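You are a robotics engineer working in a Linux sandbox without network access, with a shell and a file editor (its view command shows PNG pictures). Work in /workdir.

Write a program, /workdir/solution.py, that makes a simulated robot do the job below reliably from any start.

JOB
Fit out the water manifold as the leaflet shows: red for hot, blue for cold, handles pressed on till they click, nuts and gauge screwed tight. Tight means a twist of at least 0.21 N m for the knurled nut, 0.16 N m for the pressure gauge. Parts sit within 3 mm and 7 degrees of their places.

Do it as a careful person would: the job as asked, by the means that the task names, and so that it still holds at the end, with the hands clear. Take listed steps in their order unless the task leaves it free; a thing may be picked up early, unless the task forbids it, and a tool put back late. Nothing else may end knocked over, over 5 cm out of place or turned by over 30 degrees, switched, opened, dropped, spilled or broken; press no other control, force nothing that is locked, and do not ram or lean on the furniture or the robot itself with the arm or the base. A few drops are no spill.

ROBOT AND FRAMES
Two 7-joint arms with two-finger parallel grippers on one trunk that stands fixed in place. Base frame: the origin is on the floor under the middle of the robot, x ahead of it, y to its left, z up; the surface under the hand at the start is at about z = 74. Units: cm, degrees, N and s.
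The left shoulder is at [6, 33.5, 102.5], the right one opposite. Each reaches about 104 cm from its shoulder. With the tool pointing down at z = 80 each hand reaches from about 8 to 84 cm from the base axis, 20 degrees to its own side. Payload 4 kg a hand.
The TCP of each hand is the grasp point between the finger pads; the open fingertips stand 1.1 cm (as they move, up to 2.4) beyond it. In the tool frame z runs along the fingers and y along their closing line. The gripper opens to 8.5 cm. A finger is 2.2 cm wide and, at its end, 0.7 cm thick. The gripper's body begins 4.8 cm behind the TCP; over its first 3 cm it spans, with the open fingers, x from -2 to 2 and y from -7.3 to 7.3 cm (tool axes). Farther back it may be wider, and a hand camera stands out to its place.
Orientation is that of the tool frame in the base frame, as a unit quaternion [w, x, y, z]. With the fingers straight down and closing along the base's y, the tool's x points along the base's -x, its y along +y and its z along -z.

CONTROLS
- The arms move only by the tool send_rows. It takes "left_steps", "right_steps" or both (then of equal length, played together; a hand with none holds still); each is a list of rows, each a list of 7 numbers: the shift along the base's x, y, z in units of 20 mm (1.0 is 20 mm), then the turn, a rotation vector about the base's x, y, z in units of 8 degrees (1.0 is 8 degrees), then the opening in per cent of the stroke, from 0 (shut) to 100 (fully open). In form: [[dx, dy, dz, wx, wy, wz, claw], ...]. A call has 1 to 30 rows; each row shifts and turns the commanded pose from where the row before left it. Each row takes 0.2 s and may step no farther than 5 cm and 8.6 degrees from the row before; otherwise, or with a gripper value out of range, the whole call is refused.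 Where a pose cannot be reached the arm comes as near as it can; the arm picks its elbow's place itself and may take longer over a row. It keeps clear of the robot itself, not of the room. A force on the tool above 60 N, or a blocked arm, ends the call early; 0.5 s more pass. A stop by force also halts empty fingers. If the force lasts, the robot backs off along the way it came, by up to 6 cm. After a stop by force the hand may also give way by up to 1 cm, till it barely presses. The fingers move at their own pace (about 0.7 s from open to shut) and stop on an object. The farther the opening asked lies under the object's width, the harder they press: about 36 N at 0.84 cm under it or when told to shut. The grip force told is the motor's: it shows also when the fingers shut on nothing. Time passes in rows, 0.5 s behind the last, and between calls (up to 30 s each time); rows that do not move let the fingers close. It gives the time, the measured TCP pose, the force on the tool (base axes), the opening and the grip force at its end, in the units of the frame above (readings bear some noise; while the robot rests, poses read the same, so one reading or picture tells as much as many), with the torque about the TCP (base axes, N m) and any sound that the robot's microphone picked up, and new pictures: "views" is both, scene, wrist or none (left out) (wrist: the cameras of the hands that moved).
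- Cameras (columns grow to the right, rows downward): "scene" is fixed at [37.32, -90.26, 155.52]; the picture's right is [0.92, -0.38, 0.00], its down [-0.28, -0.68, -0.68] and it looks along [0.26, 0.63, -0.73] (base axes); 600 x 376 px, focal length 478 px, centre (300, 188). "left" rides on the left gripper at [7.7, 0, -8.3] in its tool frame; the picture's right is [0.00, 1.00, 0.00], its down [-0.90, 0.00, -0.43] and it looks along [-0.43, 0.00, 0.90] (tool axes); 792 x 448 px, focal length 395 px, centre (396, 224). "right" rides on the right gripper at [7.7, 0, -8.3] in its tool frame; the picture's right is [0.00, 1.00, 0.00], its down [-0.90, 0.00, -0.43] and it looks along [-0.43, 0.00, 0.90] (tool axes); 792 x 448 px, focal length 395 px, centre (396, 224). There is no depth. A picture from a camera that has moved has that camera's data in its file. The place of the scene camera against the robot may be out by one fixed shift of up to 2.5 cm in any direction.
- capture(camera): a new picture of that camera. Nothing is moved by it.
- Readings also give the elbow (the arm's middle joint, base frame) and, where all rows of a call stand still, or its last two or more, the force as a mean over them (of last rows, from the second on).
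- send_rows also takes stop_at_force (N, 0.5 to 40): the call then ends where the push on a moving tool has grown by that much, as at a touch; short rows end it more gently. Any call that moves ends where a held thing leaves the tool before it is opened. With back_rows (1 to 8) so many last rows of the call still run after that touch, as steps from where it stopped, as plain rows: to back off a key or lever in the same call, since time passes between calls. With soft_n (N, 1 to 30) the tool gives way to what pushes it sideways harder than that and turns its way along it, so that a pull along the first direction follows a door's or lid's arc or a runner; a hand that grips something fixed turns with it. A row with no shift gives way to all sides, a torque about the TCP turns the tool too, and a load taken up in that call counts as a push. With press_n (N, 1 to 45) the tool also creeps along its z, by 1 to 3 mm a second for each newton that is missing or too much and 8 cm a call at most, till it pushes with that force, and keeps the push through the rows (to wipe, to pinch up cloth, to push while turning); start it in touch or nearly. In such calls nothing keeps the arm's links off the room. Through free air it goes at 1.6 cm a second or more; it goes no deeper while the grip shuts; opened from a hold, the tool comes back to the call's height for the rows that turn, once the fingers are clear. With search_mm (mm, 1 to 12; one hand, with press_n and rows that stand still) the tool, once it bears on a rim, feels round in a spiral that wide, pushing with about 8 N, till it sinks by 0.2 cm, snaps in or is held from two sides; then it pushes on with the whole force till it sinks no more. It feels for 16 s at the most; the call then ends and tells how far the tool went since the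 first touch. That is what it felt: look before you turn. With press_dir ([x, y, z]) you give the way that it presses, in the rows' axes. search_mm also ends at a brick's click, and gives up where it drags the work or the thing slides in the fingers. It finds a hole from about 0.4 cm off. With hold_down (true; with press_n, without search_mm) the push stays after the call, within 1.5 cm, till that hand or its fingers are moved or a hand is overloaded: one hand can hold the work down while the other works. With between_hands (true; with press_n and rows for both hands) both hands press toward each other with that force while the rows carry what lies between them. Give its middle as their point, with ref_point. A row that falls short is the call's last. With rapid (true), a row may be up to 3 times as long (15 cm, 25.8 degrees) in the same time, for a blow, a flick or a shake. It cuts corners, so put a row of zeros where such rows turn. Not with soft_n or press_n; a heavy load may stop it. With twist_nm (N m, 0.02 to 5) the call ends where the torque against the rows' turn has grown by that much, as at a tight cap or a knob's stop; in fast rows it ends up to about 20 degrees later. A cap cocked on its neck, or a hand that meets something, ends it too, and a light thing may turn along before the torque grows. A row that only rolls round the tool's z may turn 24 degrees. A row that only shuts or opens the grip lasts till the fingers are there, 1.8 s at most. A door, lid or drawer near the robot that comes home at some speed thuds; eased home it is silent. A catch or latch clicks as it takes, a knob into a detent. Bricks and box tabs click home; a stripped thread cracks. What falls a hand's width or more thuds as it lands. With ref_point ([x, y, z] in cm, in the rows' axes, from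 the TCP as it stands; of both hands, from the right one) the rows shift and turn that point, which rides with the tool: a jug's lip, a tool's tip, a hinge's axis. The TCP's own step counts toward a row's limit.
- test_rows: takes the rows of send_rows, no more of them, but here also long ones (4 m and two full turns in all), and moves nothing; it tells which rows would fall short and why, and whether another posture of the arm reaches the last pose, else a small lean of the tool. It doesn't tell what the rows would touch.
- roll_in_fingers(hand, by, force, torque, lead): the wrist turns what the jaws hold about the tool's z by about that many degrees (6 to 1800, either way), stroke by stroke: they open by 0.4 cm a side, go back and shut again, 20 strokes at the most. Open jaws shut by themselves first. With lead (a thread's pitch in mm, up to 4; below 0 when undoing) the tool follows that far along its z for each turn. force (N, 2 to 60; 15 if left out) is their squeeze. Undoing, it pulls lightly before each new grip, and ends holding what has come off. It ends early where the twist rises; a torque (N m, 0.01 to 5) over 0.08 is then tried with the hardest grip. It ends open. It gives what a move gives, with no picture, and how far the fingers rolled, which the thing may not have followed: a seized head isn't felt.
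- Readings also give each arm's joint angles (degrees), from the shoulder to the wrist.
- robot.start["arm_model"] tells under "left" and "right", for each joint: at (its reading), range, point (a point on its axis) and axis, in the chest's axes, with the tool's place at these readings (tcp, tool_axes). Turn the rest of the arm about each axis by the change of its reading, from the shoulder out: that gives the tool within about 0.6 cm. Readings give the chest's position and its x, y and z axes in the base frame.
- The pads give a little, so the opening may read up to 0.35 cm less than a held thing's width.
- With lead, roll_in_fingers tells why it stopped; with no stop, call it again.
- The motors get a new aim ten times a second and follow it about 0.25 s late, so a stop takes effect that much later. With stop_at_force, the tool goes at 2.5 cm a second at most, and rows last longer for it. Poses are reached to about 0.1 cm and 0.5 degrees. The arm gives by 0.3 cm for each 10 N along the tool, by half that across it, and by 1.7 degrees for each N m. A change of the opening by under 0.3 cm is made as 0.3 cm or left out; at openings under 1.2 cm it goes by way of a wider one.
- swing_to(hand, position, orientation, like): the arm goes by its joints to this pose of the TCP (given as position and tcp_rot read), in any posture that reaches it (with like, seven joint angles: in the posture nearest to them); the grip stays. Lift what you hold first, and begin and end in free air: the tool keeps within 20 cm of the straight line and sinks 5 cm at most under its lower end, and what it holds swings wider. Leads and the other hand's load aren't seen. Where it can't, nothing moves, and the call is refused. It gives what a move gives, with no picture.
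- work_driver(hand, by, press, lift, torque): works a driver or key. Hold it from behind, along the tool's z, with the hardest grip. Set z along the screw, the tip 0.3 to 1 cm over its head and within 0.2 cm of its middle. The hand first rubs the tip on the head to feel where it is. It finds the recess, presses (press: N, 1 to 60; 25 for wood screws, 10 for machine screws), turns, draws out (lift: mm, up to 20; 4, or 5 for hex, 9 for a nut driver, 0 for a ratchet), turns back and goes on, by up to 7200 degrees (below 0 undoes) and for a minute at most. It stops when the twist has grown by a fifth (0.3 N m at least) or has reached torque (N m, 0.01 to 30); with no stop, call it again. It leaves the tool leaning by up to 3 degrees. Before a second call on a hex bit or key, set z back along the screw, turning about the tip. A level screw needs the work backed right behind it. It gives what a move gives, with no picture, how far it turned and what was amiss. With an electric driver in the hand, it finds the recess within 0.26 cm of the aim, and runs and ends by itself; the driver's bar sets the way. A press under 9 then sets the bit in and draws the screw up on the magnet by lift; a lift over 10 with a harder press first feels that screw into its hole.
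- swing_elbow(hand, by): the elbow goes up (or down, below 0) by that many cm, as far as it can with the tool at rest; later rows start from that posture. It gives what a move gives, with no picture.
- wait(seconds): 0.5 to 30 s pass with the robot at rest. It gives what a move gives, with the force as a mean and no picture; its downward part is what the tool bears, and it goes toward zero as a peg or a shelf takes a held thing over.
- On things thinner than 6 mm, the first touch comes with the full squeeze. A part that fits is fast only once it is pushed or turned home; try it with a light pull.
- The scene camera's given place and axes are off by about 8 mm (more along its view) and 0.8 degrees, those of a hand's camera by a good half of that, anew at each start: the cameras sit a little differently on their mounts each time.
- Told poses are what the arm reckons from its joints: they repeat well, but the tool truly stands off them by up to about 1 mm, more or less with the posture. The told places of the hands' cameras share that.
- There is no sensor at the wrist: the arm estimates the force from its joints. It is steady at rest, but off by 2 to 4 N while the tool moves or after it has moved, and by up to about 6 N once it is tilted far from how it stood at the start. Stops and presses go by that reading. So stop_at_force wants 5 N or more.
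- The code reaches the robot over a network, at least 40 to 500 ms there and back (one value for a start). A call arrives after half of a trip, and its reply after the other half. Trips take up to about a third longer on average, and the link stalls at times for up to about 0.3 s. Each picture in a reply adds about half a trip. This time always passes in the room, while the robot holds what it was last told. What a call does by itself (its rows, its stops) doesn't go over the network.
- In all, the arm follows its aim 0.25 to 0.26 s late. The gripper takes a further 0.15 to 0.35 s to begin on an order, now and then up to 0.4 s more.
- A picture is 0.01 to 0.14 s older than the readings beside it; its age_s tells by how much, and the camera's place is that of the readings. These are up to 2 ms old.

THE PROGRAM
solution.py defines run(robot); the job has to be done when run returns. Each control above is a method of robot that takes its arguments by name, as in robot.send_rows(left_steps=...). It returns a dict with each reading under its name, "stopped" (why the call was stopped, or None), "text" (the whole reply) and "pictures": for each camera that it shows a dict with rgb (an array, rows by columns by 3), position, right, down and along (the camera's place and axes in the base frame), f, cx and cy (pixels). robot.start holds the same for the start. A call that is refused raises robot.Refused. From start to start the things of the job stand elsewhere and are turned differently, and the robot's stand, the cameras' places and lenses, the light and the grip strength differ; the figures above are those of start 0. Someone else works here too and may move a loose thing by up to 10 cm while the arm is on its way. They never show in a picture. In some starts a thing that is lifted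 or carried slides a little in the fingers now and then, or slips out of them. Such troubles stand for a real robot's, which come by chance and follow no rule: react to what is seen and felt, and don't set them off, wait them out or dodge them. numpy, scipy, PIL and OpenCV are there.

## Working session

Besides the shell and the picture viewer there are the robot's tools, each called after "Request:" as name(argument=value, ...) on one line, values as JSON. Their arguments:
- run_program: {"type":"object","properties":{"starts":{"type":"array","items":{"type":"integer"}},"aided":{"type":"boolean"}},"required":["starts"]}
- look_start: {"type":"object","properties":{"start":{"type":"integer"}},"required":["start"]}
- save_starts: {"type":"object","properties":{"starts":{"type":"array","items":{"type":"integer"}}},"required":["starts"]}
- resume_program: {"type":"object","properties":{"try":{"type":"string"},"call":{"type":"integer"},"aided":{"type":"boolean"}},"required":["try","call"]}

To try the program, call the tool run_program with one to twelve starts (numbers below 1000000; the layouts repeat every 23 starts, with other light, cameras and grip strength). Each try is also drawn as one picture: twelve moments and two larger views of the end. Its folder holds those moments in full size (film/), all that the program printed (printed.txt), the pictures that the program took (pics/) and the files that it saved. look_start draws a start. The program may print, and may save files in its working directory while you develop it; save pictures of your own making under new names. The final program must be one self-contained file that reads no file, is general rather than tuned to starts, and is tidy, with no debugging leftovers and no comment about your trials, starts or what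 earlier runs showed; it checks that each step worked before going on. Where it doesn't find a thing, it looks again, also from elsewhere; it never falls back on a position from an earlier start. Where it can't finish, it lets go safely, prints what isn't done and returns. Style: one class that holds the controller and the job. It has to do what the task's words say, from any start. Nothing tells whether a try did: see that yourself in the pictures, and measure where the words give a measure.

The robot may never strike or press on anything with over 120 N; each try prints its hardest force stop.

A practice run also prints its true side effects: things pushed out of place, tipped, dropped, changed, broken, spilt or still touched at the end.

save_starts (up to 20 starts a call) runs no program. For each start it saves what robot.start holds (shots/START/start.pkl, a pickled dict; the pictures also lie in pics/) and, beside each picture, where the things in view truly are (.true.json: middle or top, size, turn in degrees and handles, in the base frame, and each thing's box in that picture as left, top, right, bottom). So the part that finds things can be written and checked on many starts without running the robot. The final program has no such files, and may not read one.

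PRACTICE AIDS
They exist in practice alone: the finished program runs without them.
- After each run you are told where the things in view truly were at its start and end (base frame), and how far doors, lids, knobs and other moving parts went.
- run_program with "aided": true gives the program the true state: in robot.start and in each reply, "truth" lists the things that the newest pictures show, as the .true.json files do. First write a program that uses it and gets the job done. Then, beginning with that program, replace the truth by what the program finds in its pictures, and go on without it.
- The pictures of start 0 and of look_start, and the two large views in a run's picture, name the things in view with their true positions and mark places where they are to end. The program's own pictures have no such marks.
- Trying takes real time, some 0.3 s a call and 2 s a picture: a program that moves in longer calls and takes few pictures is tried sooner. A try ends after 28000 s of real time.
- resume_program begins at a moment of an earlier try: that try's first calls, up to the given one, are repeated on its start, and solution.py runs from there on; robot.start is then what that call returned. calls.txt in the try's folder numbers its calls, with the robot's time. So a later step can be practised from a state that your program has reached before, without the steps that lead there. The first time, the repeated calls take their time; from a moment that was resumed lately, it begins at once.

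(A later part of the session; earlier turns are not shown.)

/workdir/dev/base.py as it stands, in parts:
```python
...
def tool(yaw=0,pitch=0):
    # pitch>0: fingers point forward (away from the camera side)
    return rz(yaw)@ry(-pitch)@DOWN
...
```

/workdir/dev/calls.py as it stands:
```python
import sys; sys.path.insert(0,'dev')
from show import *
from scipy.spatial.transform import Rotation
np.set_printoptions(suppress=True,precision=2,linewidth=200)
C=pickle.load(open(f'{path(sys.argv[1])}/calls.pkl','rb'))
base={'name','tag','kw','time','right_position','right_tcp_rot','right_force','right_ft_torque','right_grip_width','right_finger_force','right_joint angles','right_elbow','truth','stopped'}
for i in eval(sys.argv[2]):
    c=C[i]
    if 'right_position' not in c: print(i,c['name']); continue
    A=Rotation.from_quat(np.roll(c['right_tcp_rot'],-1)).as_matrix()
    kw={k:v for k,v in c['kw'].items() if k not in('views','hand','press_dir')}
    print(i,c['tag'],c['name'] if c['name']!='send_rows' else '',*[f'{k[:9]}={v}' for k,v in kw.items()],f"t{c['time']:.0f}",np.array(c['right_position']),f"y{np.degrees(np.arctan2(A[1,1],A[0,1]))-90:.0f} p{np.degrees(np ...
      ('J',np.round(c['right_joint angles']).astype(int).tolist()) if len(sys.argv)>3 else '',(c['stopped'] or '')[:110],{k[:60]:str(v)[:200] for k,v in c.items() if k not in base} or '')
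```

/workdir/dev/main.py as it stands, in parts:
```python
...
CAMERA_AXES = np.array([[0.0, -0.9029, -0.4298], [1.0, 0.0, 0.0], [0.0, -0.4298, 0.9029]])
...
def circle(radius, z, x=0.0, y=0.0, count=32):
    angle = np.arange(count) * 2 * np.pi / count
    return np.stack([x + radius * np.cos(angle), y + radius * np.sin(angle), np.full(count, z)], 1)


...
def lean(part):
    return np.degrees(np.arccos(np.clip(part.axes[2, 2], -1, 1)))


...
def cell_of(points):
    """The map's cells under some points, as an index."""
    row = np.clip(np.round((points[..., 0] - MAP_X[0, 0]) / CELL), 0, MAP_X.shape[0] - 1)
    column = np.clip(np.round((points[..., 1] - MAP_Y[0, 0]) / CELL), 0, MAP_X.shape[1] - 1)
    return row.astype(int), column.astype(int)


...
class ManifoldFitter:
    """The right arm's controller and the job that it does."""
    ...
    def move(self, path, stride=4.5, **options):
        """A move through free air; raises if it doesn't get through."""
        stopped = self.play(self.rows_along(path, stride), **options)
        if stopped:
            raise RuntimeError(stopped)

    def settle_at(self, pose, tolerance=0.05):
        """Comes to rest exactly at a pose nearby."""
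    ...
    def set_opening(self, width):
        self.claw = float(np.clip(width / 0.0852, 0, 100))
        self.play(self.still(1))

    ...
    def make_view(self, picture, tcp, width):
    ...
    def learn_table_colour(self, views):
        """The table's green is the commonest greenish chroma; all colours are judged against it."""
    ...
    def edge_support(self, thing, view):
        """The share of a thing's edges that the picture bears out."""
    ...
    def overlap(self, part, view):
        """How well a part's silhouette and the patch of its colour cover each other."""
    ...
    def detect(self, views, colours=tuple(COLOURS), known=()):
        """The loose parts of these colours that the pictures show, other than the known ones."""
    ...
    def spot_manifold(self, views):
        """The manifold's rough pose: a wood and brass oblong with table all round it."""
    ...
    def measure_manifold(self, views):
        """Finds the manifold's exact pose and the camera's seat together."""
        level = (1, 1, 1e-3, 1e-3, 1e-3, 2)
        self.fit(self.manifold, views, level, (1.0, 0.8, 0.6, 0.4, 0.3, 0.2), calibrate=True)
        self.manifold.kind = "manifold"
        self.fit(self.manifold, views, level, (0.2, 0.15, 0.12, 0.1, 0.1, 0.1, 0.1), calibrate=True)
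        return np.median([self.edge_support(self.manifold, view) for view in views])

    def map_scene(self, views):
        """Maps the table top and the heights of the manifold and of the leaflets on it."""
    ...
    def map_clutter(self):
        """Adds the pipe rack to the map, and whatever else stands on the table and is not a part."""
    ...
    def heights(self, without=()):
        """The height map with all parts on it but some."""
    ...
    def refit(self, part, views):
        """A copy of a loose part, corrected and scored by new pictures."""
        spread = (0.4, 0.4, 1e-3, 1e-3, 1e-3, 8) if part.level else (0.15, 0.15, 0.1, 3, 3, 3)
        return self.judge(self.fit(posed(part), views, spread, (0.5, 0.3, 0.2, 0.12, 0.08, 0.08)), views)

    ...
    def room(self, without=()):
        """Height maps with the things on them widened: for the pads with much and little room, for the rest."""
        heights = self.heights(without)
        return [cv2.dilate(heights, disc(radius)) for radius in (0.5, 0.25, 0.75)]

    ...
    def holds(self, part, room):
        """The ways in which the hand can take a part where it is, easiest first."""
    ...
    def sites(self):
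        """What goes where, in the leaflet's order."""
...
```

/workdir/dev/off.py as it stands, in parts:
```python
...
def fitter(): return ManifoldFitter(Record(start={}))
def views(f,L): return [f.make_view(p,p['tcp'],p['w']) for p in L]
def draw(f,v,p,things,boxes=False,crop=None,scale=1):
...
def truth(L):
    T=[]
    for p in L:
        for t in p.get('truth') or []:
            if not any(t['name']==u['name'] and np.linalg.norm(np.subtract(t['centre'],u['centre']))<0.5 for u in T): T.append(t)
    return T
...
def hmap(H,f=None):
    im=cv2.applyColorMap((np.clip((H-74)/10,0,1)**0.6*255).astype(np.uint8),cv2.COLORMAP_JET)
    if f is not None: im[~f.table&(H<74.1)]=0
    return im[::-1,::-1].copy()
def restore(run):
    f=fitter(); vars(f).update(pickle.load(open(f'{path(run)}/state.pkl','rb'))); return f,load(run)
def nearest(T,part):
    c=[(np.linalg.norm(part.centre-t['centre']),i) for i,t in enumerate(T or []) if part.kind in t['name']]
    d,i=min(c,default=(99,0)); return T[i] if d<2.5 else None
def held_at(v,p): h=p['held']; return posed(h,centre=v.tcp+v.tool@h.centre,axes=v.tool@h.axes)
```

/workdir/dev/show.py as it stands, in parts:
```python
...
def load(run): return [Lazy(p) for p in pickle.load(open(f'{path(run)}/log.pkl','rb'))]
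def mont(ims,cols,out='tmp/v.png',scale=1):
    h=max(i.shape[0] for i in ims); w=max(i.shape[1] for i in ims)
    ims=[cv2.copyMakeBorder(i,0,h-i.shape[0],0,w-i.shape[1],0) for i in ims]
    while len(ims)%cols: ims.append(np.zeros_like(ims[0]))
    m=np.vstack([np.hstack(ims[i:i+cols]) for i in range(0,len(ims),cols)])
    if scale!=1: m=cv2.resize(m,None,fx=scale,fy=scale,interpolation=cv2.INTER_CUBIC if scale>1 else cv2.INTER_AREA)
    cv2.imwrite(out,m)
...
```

```bash
cd /workdir && cat > dev/ev.py <<'E'
import sys,glob,re
for d in sorted(glob.glob(f'runs/{sys.argv[1]}_start*'),key=lambda d:int(d.split('start')[1])):
    N=open(d+'/notes.txt').read().split('\n'); out=[]; plan=''
    for l in N:
        head=l.split(']')[0][1:]; v=head.split()[-1] if head else ''; rest=l.split('] ',1)[-1]
        if rest.startswith('next_plan'):
            plan=rest.split('=> ')[-1].split(' | ')[0]
            if plan=='None': out.append(f"{v} NOPLAN {re.match(r'next_plan .(\w+)',rest)[1]}")
        elif 'RAISED' in l: out.append(f"{v} c{head.split()[0]} {rest.split()[0]} {l.split('RAISED')[1][14:75]}")
        elif re.match(r'(pick|put_on|screw|check_site|inspect)\b.*=> (False|None)',rest): out.append(f"{v} c{head.split()[0]} {rest.split()[0]}F "+(re.sub(r'\s+',' ',plan)[:75] if not rest.startswith('screw') else ''))
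        elif 'Traceback' in l or 'Error' in l and not l.startswith('['): out.append(l)
    print(d.split('start')[1]+':',' ; '.join(out))
E
python dev/ev.py 016
```

```text
0: v12 NOPLAN handle ; v24 NOPLAN handle ; v36 NOPLAN handle ; v49 c111 pickF <lay handle[ 89.08 -56.91 74.79] l103 s0.78 hold[204. -39.] sk15 as0 -> [ 6 ; v52 NOPLAN handle ; v64 NOPLAN handle ; v76 NOPLAN handle ; v127 c711 screwF 
2: v20 NOPLAN handle ; v32 NOPLAN handle ; v44 NOPLAN handle ; v45 c88 pickF <stand handle[ 62.14 -47.73 74.79] l103 s0.77 hold[104. 45.] sk0 as0 -> [ 6 ; v57 c144 pickF <stand handle[ 68.42 -47.78 74.79] l103 s0.70 hold[39. 45.] sk0 as0 -> [ 67 ; v114 NOPLAN nut ; v126 NOPLAN nut ; v138 NOPLAN nut
3: v20 NOPLAN handle ; v32 NOPLAN handle ; v44 NOPLAN handle ; v107 c646 screwF 
4: v19 c60 put_onF <fit handle[ 56.04 -50.93 75.25] l0 s0.74 hold[130. 0.] sk0 as0 -> [ 63.3 - ; v39 c158 set_down 'stopped in row 6 (right hand): the held thing left the tool; ; v44 c170 set_down 'stopped in row 8 (right hand): the held thing left the tool; ; v100 c596 pickF <fit nut[61.71 10.13 75.2 ] l0 s0.87 hold[255. -8.] sk0 as0 -> [ 57.3 -27.6
5: v18 NOPLAN handle ; v30 NOPLAN handle ; v42 NOPLAN handle ; v59 NOPLAN gauge ; v71 NOPLAN gauge ; v83 NOPLAN gauge ; v83 c185 pick 'out of reach') ; v111 c282 pickF <fit ferrule[ 52.95 -12.89 74.5 ] l0 s0.87 hold[225. 0.] sk0 as0 -> [ 62.5  ; v134 NOPLAN nut ; v146 NOPLAN nut ; v158 NOPLAN nut
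6: v20 NOPLAN handle ; v32 NOPLAN handle ; v44 NOPLAN handle ; v45 c91 pickF <stand handle[ 65.33 -39.19 74.79] l103 s0.75 hold[ 9. 45.] sk0 as0 -> [ 67
7: 
8: v41 c175 pickF <fit gauge[52.51 -5.77 76.5 ] l90 s0.78 hold[120. 45.] sk0 as0 -> [ 77.4 -2 ; v45 c180 pickF <fit gauge[52.58 -5.85 76.5 ] l90 s0.79 hold[120. 45.] sk0 as0 -> [ 77.3 -2 ; v49 c185 pickF <fit gauge[52.56 -5.85 76.5 ] l90 s0.78 hold[120. 45.] sk0 as0 -> [ 77.3 -2 ; v53 c190 pickF <fit gauge[52.57 -5.86 76.5 ] l90 s0.78 hold[120. 45.] sk0 as0 -> [ 77.3 -2 ; v57 c195 pickF <fit gauge[52.56 -5.84 76.5 ] l90 s0.78 hold[120. 45.] sk0 as0 -> [ 77.3 -2 ; v61 c200 pickF <fit gauge[52.55 -5.85 76.5 ] l90 s0.78 hold[120. 45.] sk0 as0 -> [ 77.3 -2 ; v65 c205 pickF <fit gauge[52.56 -5.86 76.5 ] l90 s0.78 hold[120. 45.] sk0 as0 -> [ 77.3 -2 ; v69 c210 pickF <fit gauge[52.55 -5.86 76.5 ] l90 s0.79 hold[120. 45.] sk0 as0 -> [ 77.3 -2 ; v73 c215 pickF <fit gauge[52.57 -5.87 76.5 ] l90 s0.80 hold[120. 45.] sk0 as0 -> [ 77.3 -2 ; v77 c220 pickF <fit gauge[52.57 -5.86 76.5 ] l90 s0.79 hold[120. 45.] sk0 as0 -> [ 77.3 -2 ; v81 c225 pickF <fit gauge[52.56 -5.86 76.5 ] l90 s0.78 hold[120. 45.] sk0 as0 -> [ 77.3 -2 ; v95 c276 put_on 'stopped in row 2 (right hand): the held thing left the tool; ; v114 NOPLAN ferrule ; v126 NOPLAN ferrule ; v138 NOPLAN ferrule ; v139 c375 pickF <fit nut[ 56.91 -16.79 75.2 ] l0 s0.79 hold[135. 0.] sk0 as0 -> [ 67.5 -17. ; v145 c471 screwF  ; v148 c558 screwF  ; v151 c629 screwF 
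9: v86 c481 screwF 
10: v13 c15 pickF <lay handle[ 68.56 -53.95 74.79] l103 s0.82 hold[120. 0.] sk0 as0 -> [ 69.  ; v62 NOPLAN pipe ; v74 NOPLAN pipe ; v86 NOPLAN pipe ; v98 NOPLAN ferrule ; v110 NOPLAN ferrule ; v122 NOPLAN ferrule ; v129 c563 screwF 
11: v20 NOPLAN handle ; v32 NOPLAN handle ; v44 NOPLAN handle ; v52 NOPLAN handle ; v64 NOPLAN handle ; v76 NOPLAN handle ; v80 c226 pick 'out of reach') ; v122 c474 screwF  ; v125 c583 screwF  ; v128 c673 screwF 
14: v46 c195 pickF <lay gauge[ 75.77 -11.28 76.5 ] l90 s0.74 hold[182. -8.] sk0 as0 -> [ 45.8  ; v50 c200 pickF <lay gauge[ 75.78 -11.3 76.5 ] l90 s0.76 hold[182. -8.] sk0 as0 -> [ 45.8 - ; v54 c205 pickF <lay gauge[ 75.77 -11.31 76.5 ] l90 s0.77 hold[182. -8.] sk0 as0 -> [ 45.8  ; v58 c210 pickF <lay gauge[ 75.77 -11.31 76.5 ] l90 s0.77 hold[182. -8.] sk0 as0 -> [ 45.8  ; v62 c215 pickF <lay gauge[ 75.76 -11.31 76.5 ] l90 s0.75 hold[181. -8.] sk0 as0 -> [ 45.8  ; v66 c220 pickF <lay gauge[ 75.78 -11.31 76.5 ] l90 s0.76 hold[182. -8.] sk0 as0 -> [ 45.8  ; v70 c225 pickF <lay gauge[ 75.76 -11.34 76.5 ] l90 s0.78 hold[182. -8.] sk0 as0 -> [ 45.8  ; v74 c230 pickF <lay gauge[ 75.77 -11.33 76.5 ] l90 s0.78 hold[182. -8.] sk0 as0 -> [ 45.8  ; v78 c235 pickF <lay gauge[ 75.76 -11.32 76.5 ] l90 s0.80 hold[182. -8.] sk0 as0 -> [ 45.8  ; v82 c240 pickF <lay gauge[ 75.76 -11.34 76.5 ] l90 s0.79 hold[182. -8.] sk0 as0 -> [ 45.8  ; v86 c245 pickF <lay gauge[ 75.77 -11.34 76.5 ] l90 s0.79 hold[182. -8.] sk0 as0 -> [ 45.8  ; v90 c250 pickF <lay gauge[ 75.77 -11.35 76.5 ] l90 s0.78 hold[182. -8.] sk0 as0 -> [ 45.8  ; v129 c511 screwF 
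```

```bash
cd /workdir && cat > tmp/a2.py <<'E'
exec(open('dev/off.py').read())
from multiprocessing import Pool
def job(r):
    import io,contextlib
    o=io.StringIO()
    with contextlib.redirect_stdout(o):
        L=load(r)[:12]; f=fitter(); f.reading={'right_position':[50,-30,100],'right_tcp_rot':[0,1,0,0],'right_joint angles':[0]*7,'right_grip_width':8.5}
        V=views(f,L); f.learn_table_colour(V[:8]); f.manifold=f.spot_manifold(V[:8]); sup=f.measure_manifold(V); t=time.time()
        f.map_scene(V); f.loose=f.detect(V); f.map_clutter()
        print(r,f.manifold.centre[:2],round(sup,2),len(f.loose),round(time.time()-t),'s')
        T=truth(L); used=set()
        for p in f.loose:
            t=nearest(T,p)
            if t is None or np.linalg.norm(p.centre-t['centre'])>0.25 or p.score<0.65: print('   ',p.kind,p.colour,p.centre.round(1),round(lean(p)),round(p.score,2),'' if t is None else p.centre-t['centre'])
            if t: used.add(id(t))
        for t in T:
            if id(t) not in used and any(k in t['name'] for k in('handle','nut','gauge','ferrule',' pipe')): print('    MISSED',t['name'],t['centre'])
        pickle.dump({k:v for k,v in vars(f).items() if k!='robot'},open(f'tmp/state_{r}.pkl','wb'))
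    return o.getvalue()
if __name__=='__main__':
    cv2.setNumThreads(1)
    rs=[d[5:] for a in sys.argv[1:] for d in sorted(glob.glob(f'runs/{a}'),key=lambda d:int(d.split('start')[1]))]
    with Pool(2) as P:
        for s in P.imap(job,rs): print(s,end='')
E
OMP_NUM_THREADS=1 python tmp/a2.py '016_*'
```

```text
016_start0 [ 62.49 -28.53] 0.78 21 6 s
    handle red [ 77.7 -33.9  75.1] 135 0.73 [ 0.15 -0.05  0.26]
    gauge plain [69.5 -9.5 76.3] 0 0.75 
    nut plain [62.2 12.  75.6] 90 0.51 
    nut plain [85.8 21.1 75.6] 90 0.57 
    pipe blue [54.  32.5 74.8] 90 0.62 
    ferrule brass [ 25.1 -33.4  75.1] 90 0.68 
016_start2 [ 57.41 -23.51] 0.79 21 4 s
    nut plain [57.1 17.  75.6] 90 0.54 
    nut plain [64.  16.9 75.2] 0 0.51 
    nut plain [57.  25.5 75.6] 90 0.52 
    gauge plain [82.4 26.5 76.5] 90 0.63 
016_start3 [ 62.48 -18.45] 0.77 18 4 s
    nut plain [70.3 29.7 75.2] 180 0.58 
016_start4 [ 57.49 -23.48] 0.8 20 5 s
    gauge plain [ 75.7 -10.7  76.3] 0 0.77 
    nut plain [57.1 17.1 75.6] 90 0.5 
    nut plain [ 20.8 -48.9  75.2] 180 0.51 
    nut plain [64.9 26.5 75.6] 90 0.55 
016_start5 [ 62.51 -23.49] 0.78 20 5 s
    gauge plain [67.6  9.1 76.3] 0 0.86 
    nut plain [62.1 17.1 75.6] 90 0.52 
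    nut plain [62.3 25.5 75.6] 90 0.51 
    pipe blue [54.3 30.3 78.1] 0 0.57 
016_start6 [ 62.46 -18.49] 0.77 19 4 s
    gauge plain [75.7 14.1 76.3] 0 0.8 
    nut plain [70.1 31.4 75.6] 90 0.66 
    nut plain [77.7 32.1 75.6] 90 0.56 
016_start7 [ 57.51 -13.48] 0.8 20 3 s
    gauge plain [59.5  3.6 76.3] 0 0.81 
    handle blue [ 72.9 -41.1  74.8] 103 0.59 [-0.15 -0.67 -0.01]
    nut plain [56.8 26.8 75.6] 90 0.58 
    nut plain [64.9 27.9 75.6] 90 0.53 
    ferrule brass [50.4 23.7 75.1] 90 0.52 
016_start8 [ 67.47 -28.51] 0.71 20 5 s
    nut plain [67.2 12.  75.6] 90 0.5 
    nut plain [67.1 20.8 75.6] 90 0.5 
    gauge plain [90.6 -0.5 76.5] 90 0.76 
    nut plain [82.8 21.7 75.6] 90 0.53 
016_start9 [ 62.53 -23.45] 0.78 20 6 s
    gauge plain [56.9 -3.8 76.3] 0 0.77 
    nut plain [62.1 17.2 75.6] 90 0.52 
    pipe blue [54.2 30.4 78.1] 0 0.55 
    ferrule brass [102.2 -45.9  75.1] 90 0.64 
016_start10 [ 62.5  -23.49] 0.76 19 4 s
    nut plain [62.2 16.7 75.6] 90 0.6 
    gauge plain [46.5  4.  76.3] 0 0.83 
    pipe blue [54.2 30.3 78.1] 0 0.61 
016_start11 [ 57.52 -23.47] 0.82 20 4 s
    gauge plain [ 52.4 -10.   76.3] 0 0.83 
    nut plain [57.1 17.2 75.6] 90 0.52 
    nut plain [56.9 25.6 75.6] 90 0.55 
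    nut plain [81.3 27.5 75.6] 90 0.53 
016_start14 [ 57.62 -23.51] 0.78 22 5 s
    gauge plain [ 75.8 -11.3  76.5] 90 0.76 
    nut plain [57.5 17.  75.6] 90 0.52 
    nut plain [57.1 25.7 75.6] 90 0.51 
    gauge plain [82.6 27.4 76.5] 90 0.59 
    gauge plain [52.5 31.8 76.3] 0 0.52 
    ferrule brass [49.   2.5 75.1] 90 0.53 
```

```bash
cd /workdir && cat >> dev/off.py <<'E'
HOME={'right_position':[50,-30,100],'right_tcp_rot':[0,1,0,0],'right_joint angles':[0]*7,'right_grip_width':8.5}
def at(run,i):
    f,L=restore(run); f.reading=dict(HOME); f.loose=L[i]['loose']; f.fitted=L[i]['fitted']; f.held=None
    f.open_sites=[s for s in f.sites() if not any(s.kind==q.kind and np.linalg.norm(s.centre-q.centre)<1 for q in f.fitted)]
    return f,L
E
cat > tmp/a3.py <<'E'
exec(open('dev/off.py').read())
for r,i,kind in((0,12,'handle'),(2,20,'handle'),(3,20,'handle'),(5,18,'handle'),(6,20,'handle'),(11,20,'handle'),(11,52,'handle'),(5,59,'gauge'),(2,114,'nut'),(5,134,'nut'),(8,114,'ferrule'),(10,62,'pipe'),(10,98,'ferrule')):
    f,L=at(f'016_start{r}',i); print(r,i,kind,end=': ')
    for p in f.loose:
        if p.kind==kind:
            H=f.holds(p,f.room([p])); print(p.colour[0],p.centre.round(1),round(lean(p)),round(p.score,2),'holds',len(H),end=' | ')
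    print()
E
python tmp/a3.py
```

```text
0 12 handle: r [ 77.6 -33.9  75.1] 138 0.73 holds 0 | r [ 50.7 -47.   74.8] 103 0.8 holds 209 | b [ 49.5 -53.8  74.8] 103 0.86 holds 232 | b [ 89.1 -56.9  74.8] 103 0.8 holds 20 | 
2 20 handle: b [ 62.1 -47.7  74.8] 103 0.81 holds 211 | r [ 37.  -42.   74.8] 103 0.75 holds 132 | b [ 70.5 -47.8  74.8] 103 0.84 holds 180 | 
3 20 handle: b [ 65.3 -45.1  74.8] 103 0.81 holds 218 | r [ 35.1 -41.   74.8] 103 0.84 holds 107 | b [ 67.8 -38.2  74.8] 103 0.77 holds 118 | 
5 18 handle: b [ 67.6 -51.9  74.8] 103 0.79 holds 213 | b [ 79.3 -41.5  74.8] 103 0.73 holds 20 | r [ 48.  -33.9  74.8] 103 0.76 holds 175 | 
6 20 handle: b [ 77.4 -49.3  74.8] 103 0.83 holds 124 | b [ 65.3 -39.1  74.8] 103 0.74 holds 198 | r [ 42.3 -28.3  74.8] 103 0.71 holds 155 | 
11 20 handle: b [ 50.3 -18.5  74.9] 118 0.73 holds 0 | r [ 73.3 -19.4  74.8] 103 0.75 holds 0 | b [ 68.7 -46.8  74.8] 103 0.78 holds 186 | 
11 52 handle: b [ 50.3 -18.5  74.9] 119 0.83 holds 0 | r [ 73.3 -19.3  74.8] 103 0.73 holds 0 | 
5 59 gauge: p [67.6  9.1 76.3] 0 0.86 holds 0 | 
2 114 nut: p [ 73.4 -34.1  75.2] 0 0.84 holds 0 | p [57.2 17.1 75.6] 90 0.56 holds 33 | p [81.4 27.3 75.6] 90 0.59 holds 0 | 
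5 134 nut: p [76.4 11.2 75.2] 0 0.81 holds 0 | p [62.3 16.7 75.6] 90 0.65 holds 12 | p [62.2 25.6 75.6] 90 0.57 holds 0 | 
8 114 ferrule: b [ 55.4 -48.7  74.6] 27 0.7 holds 0 | b [52.  -4.9 76.8] 49 0.62 holds 494 | 
10 62 pipe: b [70.5  3.6 78.1] 0 0.75 holds 0 | b [54.2 30.3 78.1] 0 0.59 holds 3 | 
10 98 ferrule: b [ 79.4 -29.7  74.5] 0 0.79 holds 0 | 
```

```bash
cd /workdir && cat > tmp/a4.py <<'E'
exec(open('dev/off.py').read())
ims=[]
for r,i,c in((0,12,(77.6,-33.9)),(11,20,(73.3,-19.4)),(5,59,(67.6,9.1)),(2,114,(73.4,-34.1)),(10,62,(70.5,3.6)),(10,98,(79.4,-29.7))):
    f,L=at(f'016_start{r}',i); im=hmap(f.heights(),f); x,y=cell_of(np.array(c)); cv2.circle(im,(int(im.shape[1]-1-y),int(im.shape[0]-1-x)),14,(255,255,255),1)
    cv2.putText(im,str(r),(5,70),0,0.7,(255,255,255),2); ims.append(im[40:360,20:440])
mont(ims,3)
E
python tmp/a4.py
```

```text
(no output)
```

View /workdir/tmp/v.png

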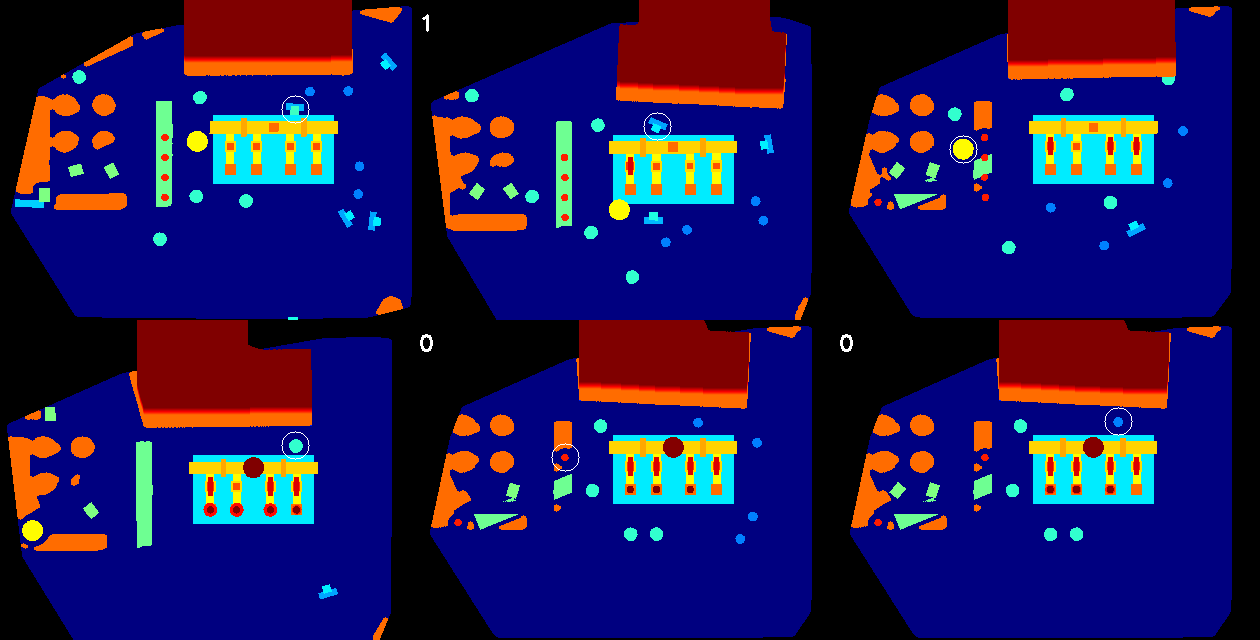

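```bash
cd /workdir && python dev/calls.py 016_start9 "range(440,481)" | grep -v "right_ste=[134] t" | cut -c1-130 | head -30; cat > tmp/a5.py <<'E'
exec(open('dev/off.py').read())
for r in (9,0,8,11,14):
    C=pickle.load(open(f'runs/016_start{r}/calls.pkl','rb')); out=''
    for i,c in enumerate(C):
        if c['tag']=='screw':
            if 'twist_nm' in c['kw']: out+=' S'+('!' if c['stopped'] else '')
            elif c['kw']['right_steps']==1: out+=f" ({c['right_ft_torque'][2]:.2f})" if c['right_grip_width']<3.4 or 4.5<c['right_grip_width']<5.2 else ''
            elif c['kw']['right_steps']==3 and (c['right_grip_width']<3.4 or 4.5<c['right_grip_width']<5.2): out+=f" {c['right_ft_torque'][2]:.2f}"
        elif out: print(r,out[:330]); out=''
E
python tmp/a5.py
```

```text
442 screw  right_ste=28 twist_nm=0.35 t932 [ 62.48 -12.49  82.83] y-264 p-0.4 w3.11 F [-3. -1.  2.]   {"right joints allow a turn 
444 screw  right_ste=30 t940 [ 62.57 -12.73  82.81] y-91 p-0.2 w3.77 F [ 1. -0.  1.]   {"right joints allow a turn about the tool'
445 screw  right_ste=6 t942 [ 62.53 -12.66  82.82] y-55 p-0.3 w3.77 F [-0. -1.  2.]   {"right joints allow a turn about the tool's
448 screw  right_ste=28 twist_nm=0.35 t954 [ 62.52 -12.62  82.78] y-263 p0.2 w3.11 F [0. 1. 2.]  stopped in row 28 (right hand): t
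450 screw  right_ste=5 t956 [ 62.56 -12.73  82.74] y-241 p-0.1 w3.77 F [1. 0. 2.]   {"right joints allow a turn about the tool's z
467 screw  right_ste=30 t982 [ 62.82 -12.64  82.89] y-75 p0.1 w3.74 F [-1. -0.  1.]   {"right joints allow a turn about the tool's
473 screw  right_ste=28 twist_nm=0.35 t994 [ 62.51 -12.66  82.81] y-264 p-0.6 w3.07 F [-2. -3.  2.]   {"right joints allow a turn 
475 screw  right_ste=30 t1002 [ 62.54 -12.69  82.79] y-91 p0.3 w3.77 F [0. 0. 1.]   {"right joints allow a turn about the tool's z
476 screw  right_ste=6 t1004 [ 62.53 -12.68  82.68] y-55 p0.4 w3.74 F [ 0. -0.  2.]   {"right joints allow a turn about the tool's
479 screw  right_ste=28 twist_nm=0.35 t1014 [ 62.47 -12.58  82.83] y-264 p-0.2 w3.07 F [ 0. -0.  2.]   {"right joints allow a turn
9  (0.11) S (0.00) S (0.14) S (0.06) S (0.18) S (0.12) S! (0.16) 0.46 0.60
9  (0.20) S (0.24) S (0.04) S (0.23) S (0.03) S (0.18) S (0.13) S! (0.29) 0.35 0.46 0.25 0.20 -0.01 0.14 0.39 0.46 0.56 0.47 0.52 0.34 (0.32) S (0.21) S
9  (0.17) S (0.15) S (0.06) S (0.18) S (0.23) S (0.22) S (0.17) S (0.22) S (0.13) S! (0.22) 0.57 0.34 0.39 0.40 0.43 0.34 0.19 0.23 0.06 0.33 0.40 0.70
9  (0.23) S (0.06) S (0.28) S (0.17) S (0.27) S (0.20) S (0.21) S (0.15) S! (0.41) 0.38 0.39 0.55 0.32 0.38 0.51 0.44 0.25 0.20 0.15 0.22 0.34 (0.12) S! (0.25) 0.45 0.39 0.37 0.30 0.13 0.00 0.30 0.41 0.49 0.74
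9  (0.14) S (0.09) S (0.13) S (0.13) S (0.31) S (0.20) S! (0.11) 0.52 0.51 0.56 0.48 0.41 0.40 0.36 0.24 0.06 -0.02 0.26 0.38 (0.25) S (0.11) S! (0.30) 0.31 0.58
0  (0.03) S (-0.09) S (-0.06) S (-0.16) S (-0.06) S (-0.07) S! (-0.03) 0.92
0  (-0.12) S (-0.02) S (0.04) S (-0.07) S (-0.07) S (-0.11) S! (-0.14) 0.26 0.25 0.35 0.33 0.37
0  (-0.16) S (-0.03) S (0.01) S (-0.09) S (-0.02) S (-0.09) S (0.02) S (-0.10) S! (0.15) 0.29 0.23 0.21 0.20 0.14 0.04 0.05 -0.04 0.05 0.18 0.33 0.44 (-0.13) S! (-0.02) 0.41 0.42 0.36 0.31 0.30 0.28 0.26 0.22 0.20 0.08 -0.01 -0.10 (-0.22) S! (-0.13) 0.32 0.12 0.15 0.05 0.11 0.07 0.02 -0.02 -0.13 0.18 0.30 0.38
0  (-0.03) S (-0.18) S (-0.05) S (-0.16) S (-0.16) S (-0.14) S! (0.07) 0.31 0.44 0.46 0.35 0.25 0.30 0.22 0.25 0.17 0.05 -0.07 -0.21 (-0.13) S! (-0.04) 0.34 0.29 0.24 0.17 0.10 0.09 0.03 -0.06 -0.22 -0.06 0.21 0.46
0  (0.00) S (-0.04) S (-0.11) S (-0.13) S (-0.19) S (-0.13) S! (-0.01) 0.19 0.31 0.27 0.24 0.20 0.07 0.08 0.09 0.07 -0.05 -0.17 0.09 (0.01) S (-0.07) S! (0.05) 0.37 0.13 0.12 0.19 0.19 0.05 -0.04 -0.01 0.22 0.33 0.38 0.16 (-0.10) S! (-0.08) 0.25 0.15 0.22 0.11 0.00 -0.10 -0.08 -0.15 0.03 0.22 0.41 0.39 (-0.10) S
8  (-0.11) S (-0.16) S (-0.09) S (-0.07) S (0.05) S (-0.04) S! (-0.08) 0.06 0.26 0.18 0.34 0.14 0.03 0.06 0.11 -0.19 0.01 0.30 0.31 (0.00) S (-0.02) S (0.03) S (0.05) S
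8  (-0.13) S (-0.16) S (-0.07) S (-0.12) S (-0.10) S (0.04) S (-0.08) S (-0.04) S (-0.07) S! (0.01) 0.39 0.35 0.20 0.31 0.14 0.43 0.09 0.03 -0.07 0.13 0.10 0.33
8  (-0.24) S (-0.09) S (0.01) S (-0.05) S (-0.18) S (0.03) S (-0.05) S (-0.07) S (-0.03) S
8  (-0.16) S (-0.12) S (0.05) S (-0.11) S (-0.11) S (-0.12) S! (-0.15) 0.13 0.19 0.37
11  (0.03) S (0.02) S (0.13) S (-0.01) S (0.10) S (0.04) S! (0.03) 0.27 0.40
11  (0.04) S (0.02) S (0.03) S (-0.06) S (0.07) S (0.01) S! (-0.06) 0.37 0.65
11  (0.03) S (0.08) S (0.12) S (0.01) S (0.08) S (0.14) S (0.08) S (-0.03) S (0.08) S
11  (0.09) S (0.01) S (-0.04) S (0.01) S (0.02) S (0.07) S (0.00) S (-0.10) S! (0.11) 0.25 0.45 0.43 0.34 0.45 0.32 0.21 0.04 0.12 0.14 0.03 0.21 (0.10) S! (0.17) 0.42 0.40 0.30 0.14 0.27 0.10 0.17 0.09 0.02 0.07 0.33 0.43 (0.14) S
11  (-0.02) S (0.07) S (0.04) S (0.08) S (0.13) S (0.11) S (0.00) S! (0.13) 0.33 0.29 0.17 0.24 0.19 0.19 0.00 0.29 0.23 0.47 0.43 0.45 (0.06) S (0.16) S
14  (-0.03) S (-0.03) S (0.00) S (-0.06) S (-0.15) S (-0.07) S (-0.14) S! (-0.16) 0.14 0.48
14  (-0.13) S (-0.02) S (-0.08) S (-0.16) S (-0.03) S (-0.04) S (-0.04) S (-0.06) S (-0.06) S
14  (-0.06) S (-0.02) S (-0.04) S (0.04) S (0.03) S (-0.09) S! (-0.20) 0.38 0.35 0.23 0.16 0.25 0.40 0.58
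14  (-0.03) S (0.01) S (-0.12) S (-0.11) S (-0.03) S (-0.01) S (-0.11) S! (-0.03) 0.15 0.15 0.26 0.21 0.18 0.02 0.07 -0.04 0.02 0.27 0.31 0.43
```

```bash
cd /workdir && python dev/calls.py 016_start14 "range(440,512)" | grep "twist_nm" | cut -c1-100; cat > dev/e9.py <<'E'


def run(robot):
    np.set_printoptions(suppress=True,linewidth=200,precision=2)
    f=ManifoldFitter(robot); P=f.tcp
    def say(t): print(t,round(f.reading['time']),f.tcp,round(f.yaw),f.width,f.reading['right_finger_force'],np.round(f.reading['right_ft_torque'][2],2),(f.reading['stopped'] or '')[:50],f.reading.get('heard',''),f.reading.get('fingers rolled'),f.reading.get('strokes'))
    say('start')
    for yaw,kw in((220,dict(by=30,force=40,torque=0.4)),(220,dict(by=40,force=60,torque=0.5)),(220,dict(by=40,force=60,torque=0.9))):
        f.set_opening(3.76); f.move([(P,yaw,0.0)]); f.settle_at((P,yaw,0.0),0.08); say('open'); f.set_opening(0); say('shut')
        f.reading=robot.roll_in_fingers(hand='right',**kw); say('roll')
E
cat dev/main.py dev/e9.py > solution.py
```

```text
453 screw  right_ste=28 twist_nm=0.35 t1027 [ 57.59 -19.29  83.28] y-270 p-0.2 w3.05 F [-1. -2.  2.]
459 screw  right_ste=28 twist_nm=0.35 t1047 [ 57.58 -19.37  83.14] y-270 p0.4 w3.05 F [-4. -3.  1.] 
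465 screw  right_ste=28 twist_nm=0.35 t1066 [ 57.58 -19.31  83.04] y-269 p-0.1 w3.05 F [-2. -2.  2.]
472 screw  right_ste=28 twist_nm=0.35 t1087 [ 57.59 -19.31  82.91] y-270 p0.2 w3.05 F [-2. -2.  2.] 
480 screw  right_ste=28 twist_nm=0.35 t1108 [ 57.6 -19.3  82.9] y-269 p-0.0 w3.05 F [-2. -1.  4.]   
488 screw  right_ste=28 twist_nm=0.35 t1133 [ 57.58 -19.32  82.77] y-270 p0.3 w3.08 F [-1. -1.  2.] 
496 screw  right_ste=28 twist_nm=0.35 t1157 [ 57.59 -19.24  82.76] y-270 p0.2 w3.08 F [-2. -2.  2.] 
503 screw  right_ste=28 twist_nm=0.35 t1180 [ 57.59 -19.37  82.78] y-270 p0.3 w3.08 F [-2. -2.  3.] 
509 screw  right_ste=28 twist_nm=0.35 t1202 [ 57.6  -19.19  82.75] y-270 p0.0 w3.08 F [-2. -2.  1.] 
```

Request:
resume_program(try="016_start14", call=489, aided=true)

```text
start 14: the program ran to its end; ended at 1199 s after 19 calls; force stops 0; side effects: none; picture: runs/017_start14/film.png
truly, at the start (base frame, cm): red pipe middle [50.5, 3.7, 78.1], turned -90.0 degrees; ferrule middle [58.6, -41.0, 74.5], turned -17.0 degrees; red pipe middle [60.5, 3.7, 78.1], turned -90.0 degrees; ferrule middle [54.3, -54.8, 74.5], turned -40.0 degrees; blue pipe middle [65.5, 3.7, 78.1], turned -90.0 degrees; ferrule middle [50.6, -50.2, 74.5], turned -150.0 degrees; blue pipe middle [55.5, 3.7, 78.1], turned -90.0 degrees; ferrule middle [47.4, -21.3, 74.5], turned 44.0 degrees; knurled nut middle [50.8, -28.9, 75.2], turned 7.0 degrees; red valve handle middle [72.9, -47.6, 74.8], turned 150.0 degrees; knurled nut middle [53.8, -3.0, 75.2], turned -22.0 degrees; red valve handle middle [52.2, -44.6, 74.8], turned -146.0 degrees; knurled nut middle [46.1, -2.6, 75.2], turned 69.0 degrees; blue valve handle middle [37.5, -46.2, 74.8], turned -27.0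 degrees; knurled nut middle [43.9, 5.0, 75.2], turned -152.0 degrees; blue valve handle middle [88.0, -48.7, 74.8], turned -121.0 degrees
truly, at the end (base frame, cm): red pipe middle [57.5, -19.3, 82.2], turned -90.0 degrees; ferrule middle [57.4, -34.4, 81.0], turned 76.0 degrees; red pipe middle [57.5, -12.7, 82.2], turned -90.0 degrees; blue pipe middle [57.5, -34.3, 82.2], turned -73.0 degrees; blue pipe middle [57.6, -27.7, 82.2], turned -88.0 degrees; ferrule middle [57.6, -27.7, 81.0], turned 55.0 degrees; knurled nut middle [50.8, -28.9, 75.2], turned 7.0 degrees; red valve handle middle [63.3, -19.3, 81.3], turned -90.0 degrees; knurled nut middle [57.5, -12.7, 80.7], turned 20.0 degrees; red valve handle middle [63.3, -12.7, 81.3], turned -90.0 degrees; knurled nut middle [46.1, -2.6, 75.2], turned 69.0 degrees; blue valve handle middle [63.3, -27.7, 81.3], turned -90.0 degrees; knurled nut middle [57.5, -19.3, 80.7], turned 145.0 degrees; blue valve handle middle [63.3, -34.3, 81.3], turned -90.0 degrees; pressure gauge middle [75.7, -11.3, 76.5], turned 92.0 degrees; manifold leaflet middle [89.3, -20.4, 87.3], turned -93.0 degrees
start 1133 [ 57.6  -19.33  82.78] 90 3.08 18.5 -0.11   None None
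open 1143 [ 57.56 -19.31  82.83] 220 3.73 0.0 0.01   None None
shut 1144 [ 57.58 -19.33  82.82] 220 3.16 41.9 -0.25   None None
roll 1157 [ 57.58 -19.33  82.81] 210 4.67 0.1 -0.06 the twist at the wrist rose to the torque asked fo  7.0 2
open 1164 [ 57.59 -19.37  82.81] 220 3.81 0.0 -0.01   None None
shut 1165 [ 57.57 -19.35  82.82] 220 3.16 41.9 -0.17   None None
roll 1178 [ 57.6  -19.33  82.82] 208 4.67 0.1 -0.08 the twist at the wrist rose to the torque asked fo  8.0 2
open 1182 [ 57.62 -19.32  82.79] 220 3.81 0.0 -0.05   None None
shut 1183 [ 57.62 -19.32  82.81] 220 3.16 41.8 -0.04   None None
roll 1198 [ 57.62 -19.34  82.8 ] 182 4.72 0.0 -0.06   40.0 2
```

```bash
cd /workdir && cat > tmp/a6.py <<'E'
exec(open('dev/off.py').read())
ims=[]
for r,i in((8,40),(14,45),(4,17),(4,18),(10,12),(5,110),(8,138),(4,99)):
    f,L=at(f'016_start{r}',i); p=L[i]; v=f.make_view(p,p['tcp'],p['w'])
    if p['held'] is not None: q=held_at(v,p); t=nearest(p['truth'],q); print(r,i,p['name'],'held',t and ((t['centre']-q.centre)@v.tool,t['tilt'],t['yaw']))
    else:
        q=min(f.loose,key=lambda q:np.linalg.norm((q.centre-v.tcp)[:2])); n=f.refit(q,[v]); t=nearest(p['truth'],q)
        print(r,i,p['name'],q.kind,q.centre,'refit',n.centre-q.centre,round(n.score,2),'edge',round(f.edge_support(n,v),2),'ov',round(f.overlap(n,v),2),'true',t and t['centre'])
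    ims.append(draw(f,v,p,[q])[100:,200:600])
mont(ims,4,scale=0.8)
E
python tmp/a6.py
```

```text
8 40 pick gauge [52.51 -5.77 76.5 ] refit [ 0.08 -0.09 -0.  ] 0.0 edge 0.61 ov 0.62 true None
14 45 pick gauge [ 75.77 -11.28  76.5 ] refit [-0.03 -0.05  0.  ] 0.0 edge 0.84 ov 0.89 true None
4 17 pick held (array([ 0.04,  0.04, -0.05]), 0, -140.0)
4 18 put_on held (array([0.12, 0.04, 0.36]), 0, -90.0)
10 12 pick handle [ 68.56 -53.95  74.79] refit [-0.01  0.1   0.  ] 0.0 edge 0.0 ov 0.0 true None
5 110 pick ferrule [ 52.95 -12.89  74.5 ] refit [ 0.01  0.01 -0.  ] 0.0 edge 0.01 ov 0.0 true None
8 138 pick nut [ 56.91 -16.79  75.2 ] refit [ 0.05 -0.02 -0.  ] 0.0 edge 0.0 ov 0.0 true None
4 99 pick nut [61.71 10.13 75.2 ] refit [-0.    0.01  0.  ] 0.0 edge 0.0 ov 0.0 true None
```

View /workdir/tmp/v.png

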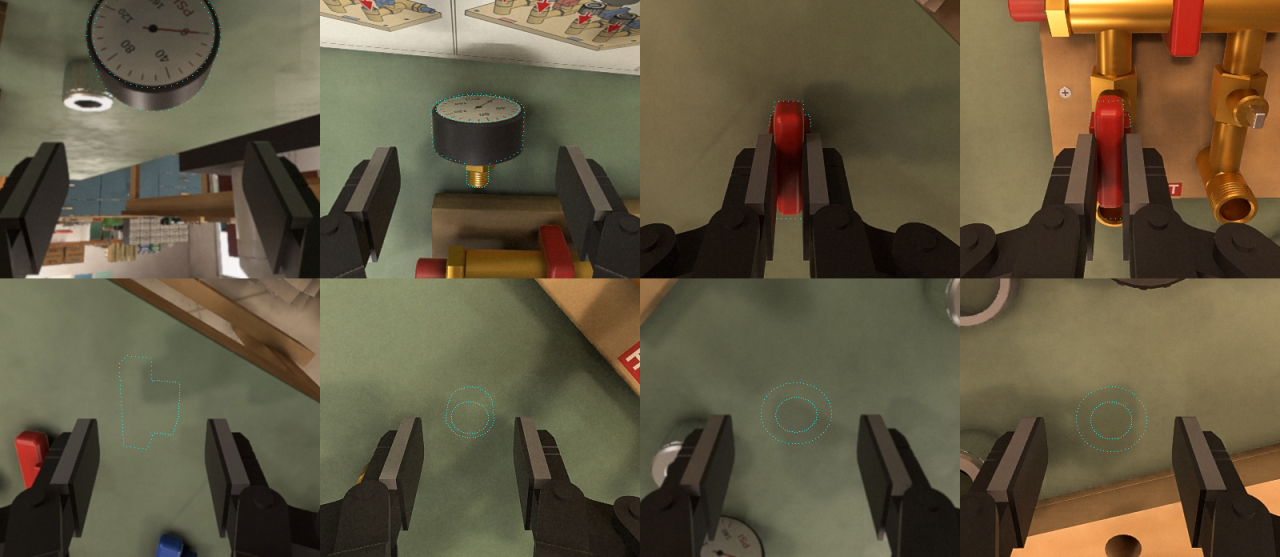

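```bash
cd /workdir && cat > tmp/a7.py <<'E'
exec(open('dev/off.py').read())
for d in sorted(glob.glob(f'runs/{sys.argv[1]}_start*'),key=lambda d:int(d.split('start')[1])):
    r=d[5:]; C=pickle.load(open(f'{d}/calls.pkl','rb')); L=load(r); out=''
    for i,c in enumerate(C):
        if c['kw'].get('press_n',0)>20: out+=f" [{i}{'s' if 'search_mm' in c['kw'] else ''} z{C[i-1]['right_position'][2]:.2f}>{c['right_position'][2]:.2f} F{c['right_force'][2]:.0f} {c.get('heard','-')}]"
    print(r.split('start')[1],out); out=''
    for i,p in enumerate(L):
        if p['held'] is not None and p['name']!='pick':
            v=Record(tcp=p['tcp'],tool=np.stack([p['right'],p['down'],p['along']],1)@CAMERA_AXES.T); q=held_at(v,p); t=nearest(p['truth'],q)
            if t and (np.linalg.norm(t['centre']-q.centre)>0.2 or t['tilt']%180>3): out+=f" v{i} {q.kind}{(t['centre']-q.centre)@v.tool} t{t['tilt']} p{np.degrees(np.arctan2(-v.tool[2,0],-v.tool[2,2])):.0f};"
    if out: print('      off:',out)
E
python tmp/a7.py 016; python dev/calls.py 016_start5 "range(182,186)" J | cut -c1-330;  python dev/calls.py 016_start11 "range(224,226)" J | cut -c1-330
```

```text
0  [70 z84.54>84.51 F36 -] [72s z84.50>83.79 F1 snap] [106 z84.70>84.06 F34 snap]
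      off:  v46 handle[ 0.06 -0.06  0.3 ] t0 p-0;
2  [53 z84.48>84.48 F34 -] [55s z84.48>83.93 F1 -] [122 z84.50>84.49 F36 -] [124s z84.49>83.82 F0 snap] [177 z84.58>84.57 F35 -] [179s z84.57>83.79 F1 snap]
      off:  v64 handle[ 0.21 -0.02 -0.02] t0 p0; v108 nut[ 0.21 -0.01  0.05] t1 p-0;
3  [52 z84.51>84.49 F34 -] [54s z84.44>83.92 F2 -] [127 z84.49>84.49 F34 -] [129s z84.40>83.72 F1 snap] [175 z84.57>84.57 F35 -] [177s z84.55>83.83 F4 snap]
4  [56 z84.87>84.68 F32 -] [58s z84.03>84.06 F1 -] [108 z84.51>84.50 F35 -] [110s z84.31>83.80 F2 snap] [144 z84.51>84.49 F35 -] [146s z84.49>83.76 F-2 snap] [219 z84.47>84.46 F35 -] [221s z84.46>83.77 F0 snap]
      off:  v18 handle[0.12 0.04 0.36] t0 p-0; v19 handle[-0.05  0.06  0.07] t6 p-3;
5  [41 z84.49>84.50 F34 -] [43s z84.50>83.78 F3 snap] [101 z84.50>84.51 F34 -] [103s z84.50>83.79 F2 snap] [150 z84.52>84.54 F34 -] [152s z84.54>83.80 F4 snap]
6  [56 z84.43>84.43 F34 -] [58s z84.42>83.74 F2 snap] [139 z84.45>84.43 F34 -] [141s z84.29>83.80 F3 snap] [186 z83.89>83.77 F34 snap]
7  [54 z84.45>84.41 F35 -] [56s z84.41>83.75 F2 snap] [102 z83.81>83.73 F33 -] [145 z84.57>84.53 F35 -] [147s z84.48>83.74 F4 snap] [192 z84.50>84.45 F34 -] [194s z84.41>83.75 F1 snap]
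8  [43 z84.40>84.44 F34 -] [45s z84.44>83.76 F5 snap] [77 z84.48>84.46 F35 -] [79s z84.45>83.77 F3 snap] [110 z84.46>84.42 F35 -] [112s z84.42>83.79 F4 snap] [156 z84.48>84.47 F34 -] [158s z84.46>83.78 F6 snap]
9  [56 z84.48>84.46 F34 -] [58s z84.45>83.71 F4 snap] [103 z84.51>84.46 F34 -] [105s z84.46>83.74 F3 snap] [152 z84.46>84.40 F34 -] [154s z84.40>83.75 F4 snap] [201 z84.56>84.48 F34 -] [203s z84.42>83.75 F5 snap]
10  [58 z84.55>84.54 F34 -] [60s z84.54>83.82 F1 snap] [101 z84.53>84.52 F35 -] [103s z84.50>83.77 F2 snap] [134 z83.89>83.78 F35 snap] [178 z84.50>84.51 F34 -] [180s z84.50>83.93 F4 -]
11  [57 z84.48>84.46 F36 -] [59s z84.46>83.77 F2 snap] [132 z84.49>84.49 F36 -] [134s z84.49>83.77 F4 snap]
14  [44 z84.51>84.52 F34 -] [88 z84.50>84.58 F35 -] [90s z84.58>83.86 F2 snap] [120 z84.65>84.65 F35 -] [122s z84.64>83.84 F4 snap] [188 z84.64>84.63 F36 -] [190s z84.63>83.86 F3 snap]
      off:  v92 pipe[-0.26 -0.06  0.06] t1 p-0; v96 pipe[-0.2  -0.01 -0.06] t0 p-0; v100 pipe[-0.21 -0.08 -0.04] t0 p-0; v104 pipe[-0.23 -0.06 -0.  ] t0 p-8;
182 look_everywhere  right_ste=14 t516 [ 64.4  -23.56  93.06] y-240 p-0.0 w8.52 F [0. 1. 0.] ('J', [161, -58, 112, 64, 52, 87, -98])  {'right_mean force': '[0.07, 0.95, 0.52]', "right joints allow a turn about the tool's z of": '[90.0, -280.0]'}
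183 look_everywhere  right_ste=12 t519 [ 64.54 -23.45  92.93] y50 p-0.2 w8.52 F [-0.  1.  0.] ('J', [164, -53, 125, 64, 41, 82, -162])  {'right_mean force': '[-0.44, 0.82, 0.32]', "right joints allow a turn about the tool's z of": '[20.0, -350.0]'}
184 pick  right_ste=23 t525 [58.97 -6.65 88.07] y-220 p0.1 w3.2 F [ 2. -0.  1.] ('J', [176, -71, 95, 69, 70, 93, -104])  {'right hand out of reach, approached as far as the arm can': 'row 14 (row 14: joint 1 at its end (1 is at the shoulder); short by 1.4 cm and 7.0 degrees)', "right joints allow a turn about the tool's z of": '
185 install  right_ste=2 t526 [59.14 -6.85 90.13] y-220 p0.1 w3.2 F [ 1.  1. -0.] ('J', [175, -69, 94, 68, 69, 94, -103])  {'right hand out of reach, approached as far as the arm can': 'row 1 (row 1: joint 1 at its end (1 is at the shoulder); short by 1.0 cm and 0.0 degrees)', "right joints allow a turn about the tool's z of": '
224 install  right_ste=4 t552 [ 68.15 -23.37  90.13] y-99 p0.3 w5.56 F [0. 0. 2.] ('J', [163, -70, 98, 56, 69, 95, 42])  {'right_mean force': '[0.73, 0.32, 1.96]', "right joints allow a turn about the tool's z of": '[230.0, -130.0]'}
225 pick  right_ste=10 t555 [56.47 -5.45 86.76] y-103 p-0.2 w3.17 F [ 1. -2. -1.] ('J', [175, -74, 91, 75, 74, 94, 6])  {'right hand out of reach, approached as far as the arm can': 'row 6 (row 6: joint 1 at its end (1 is at the shoulder); short by 2.8 cm and 0.0 degrees)', "right joints allow a turn about the tool's z of": '[18
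```

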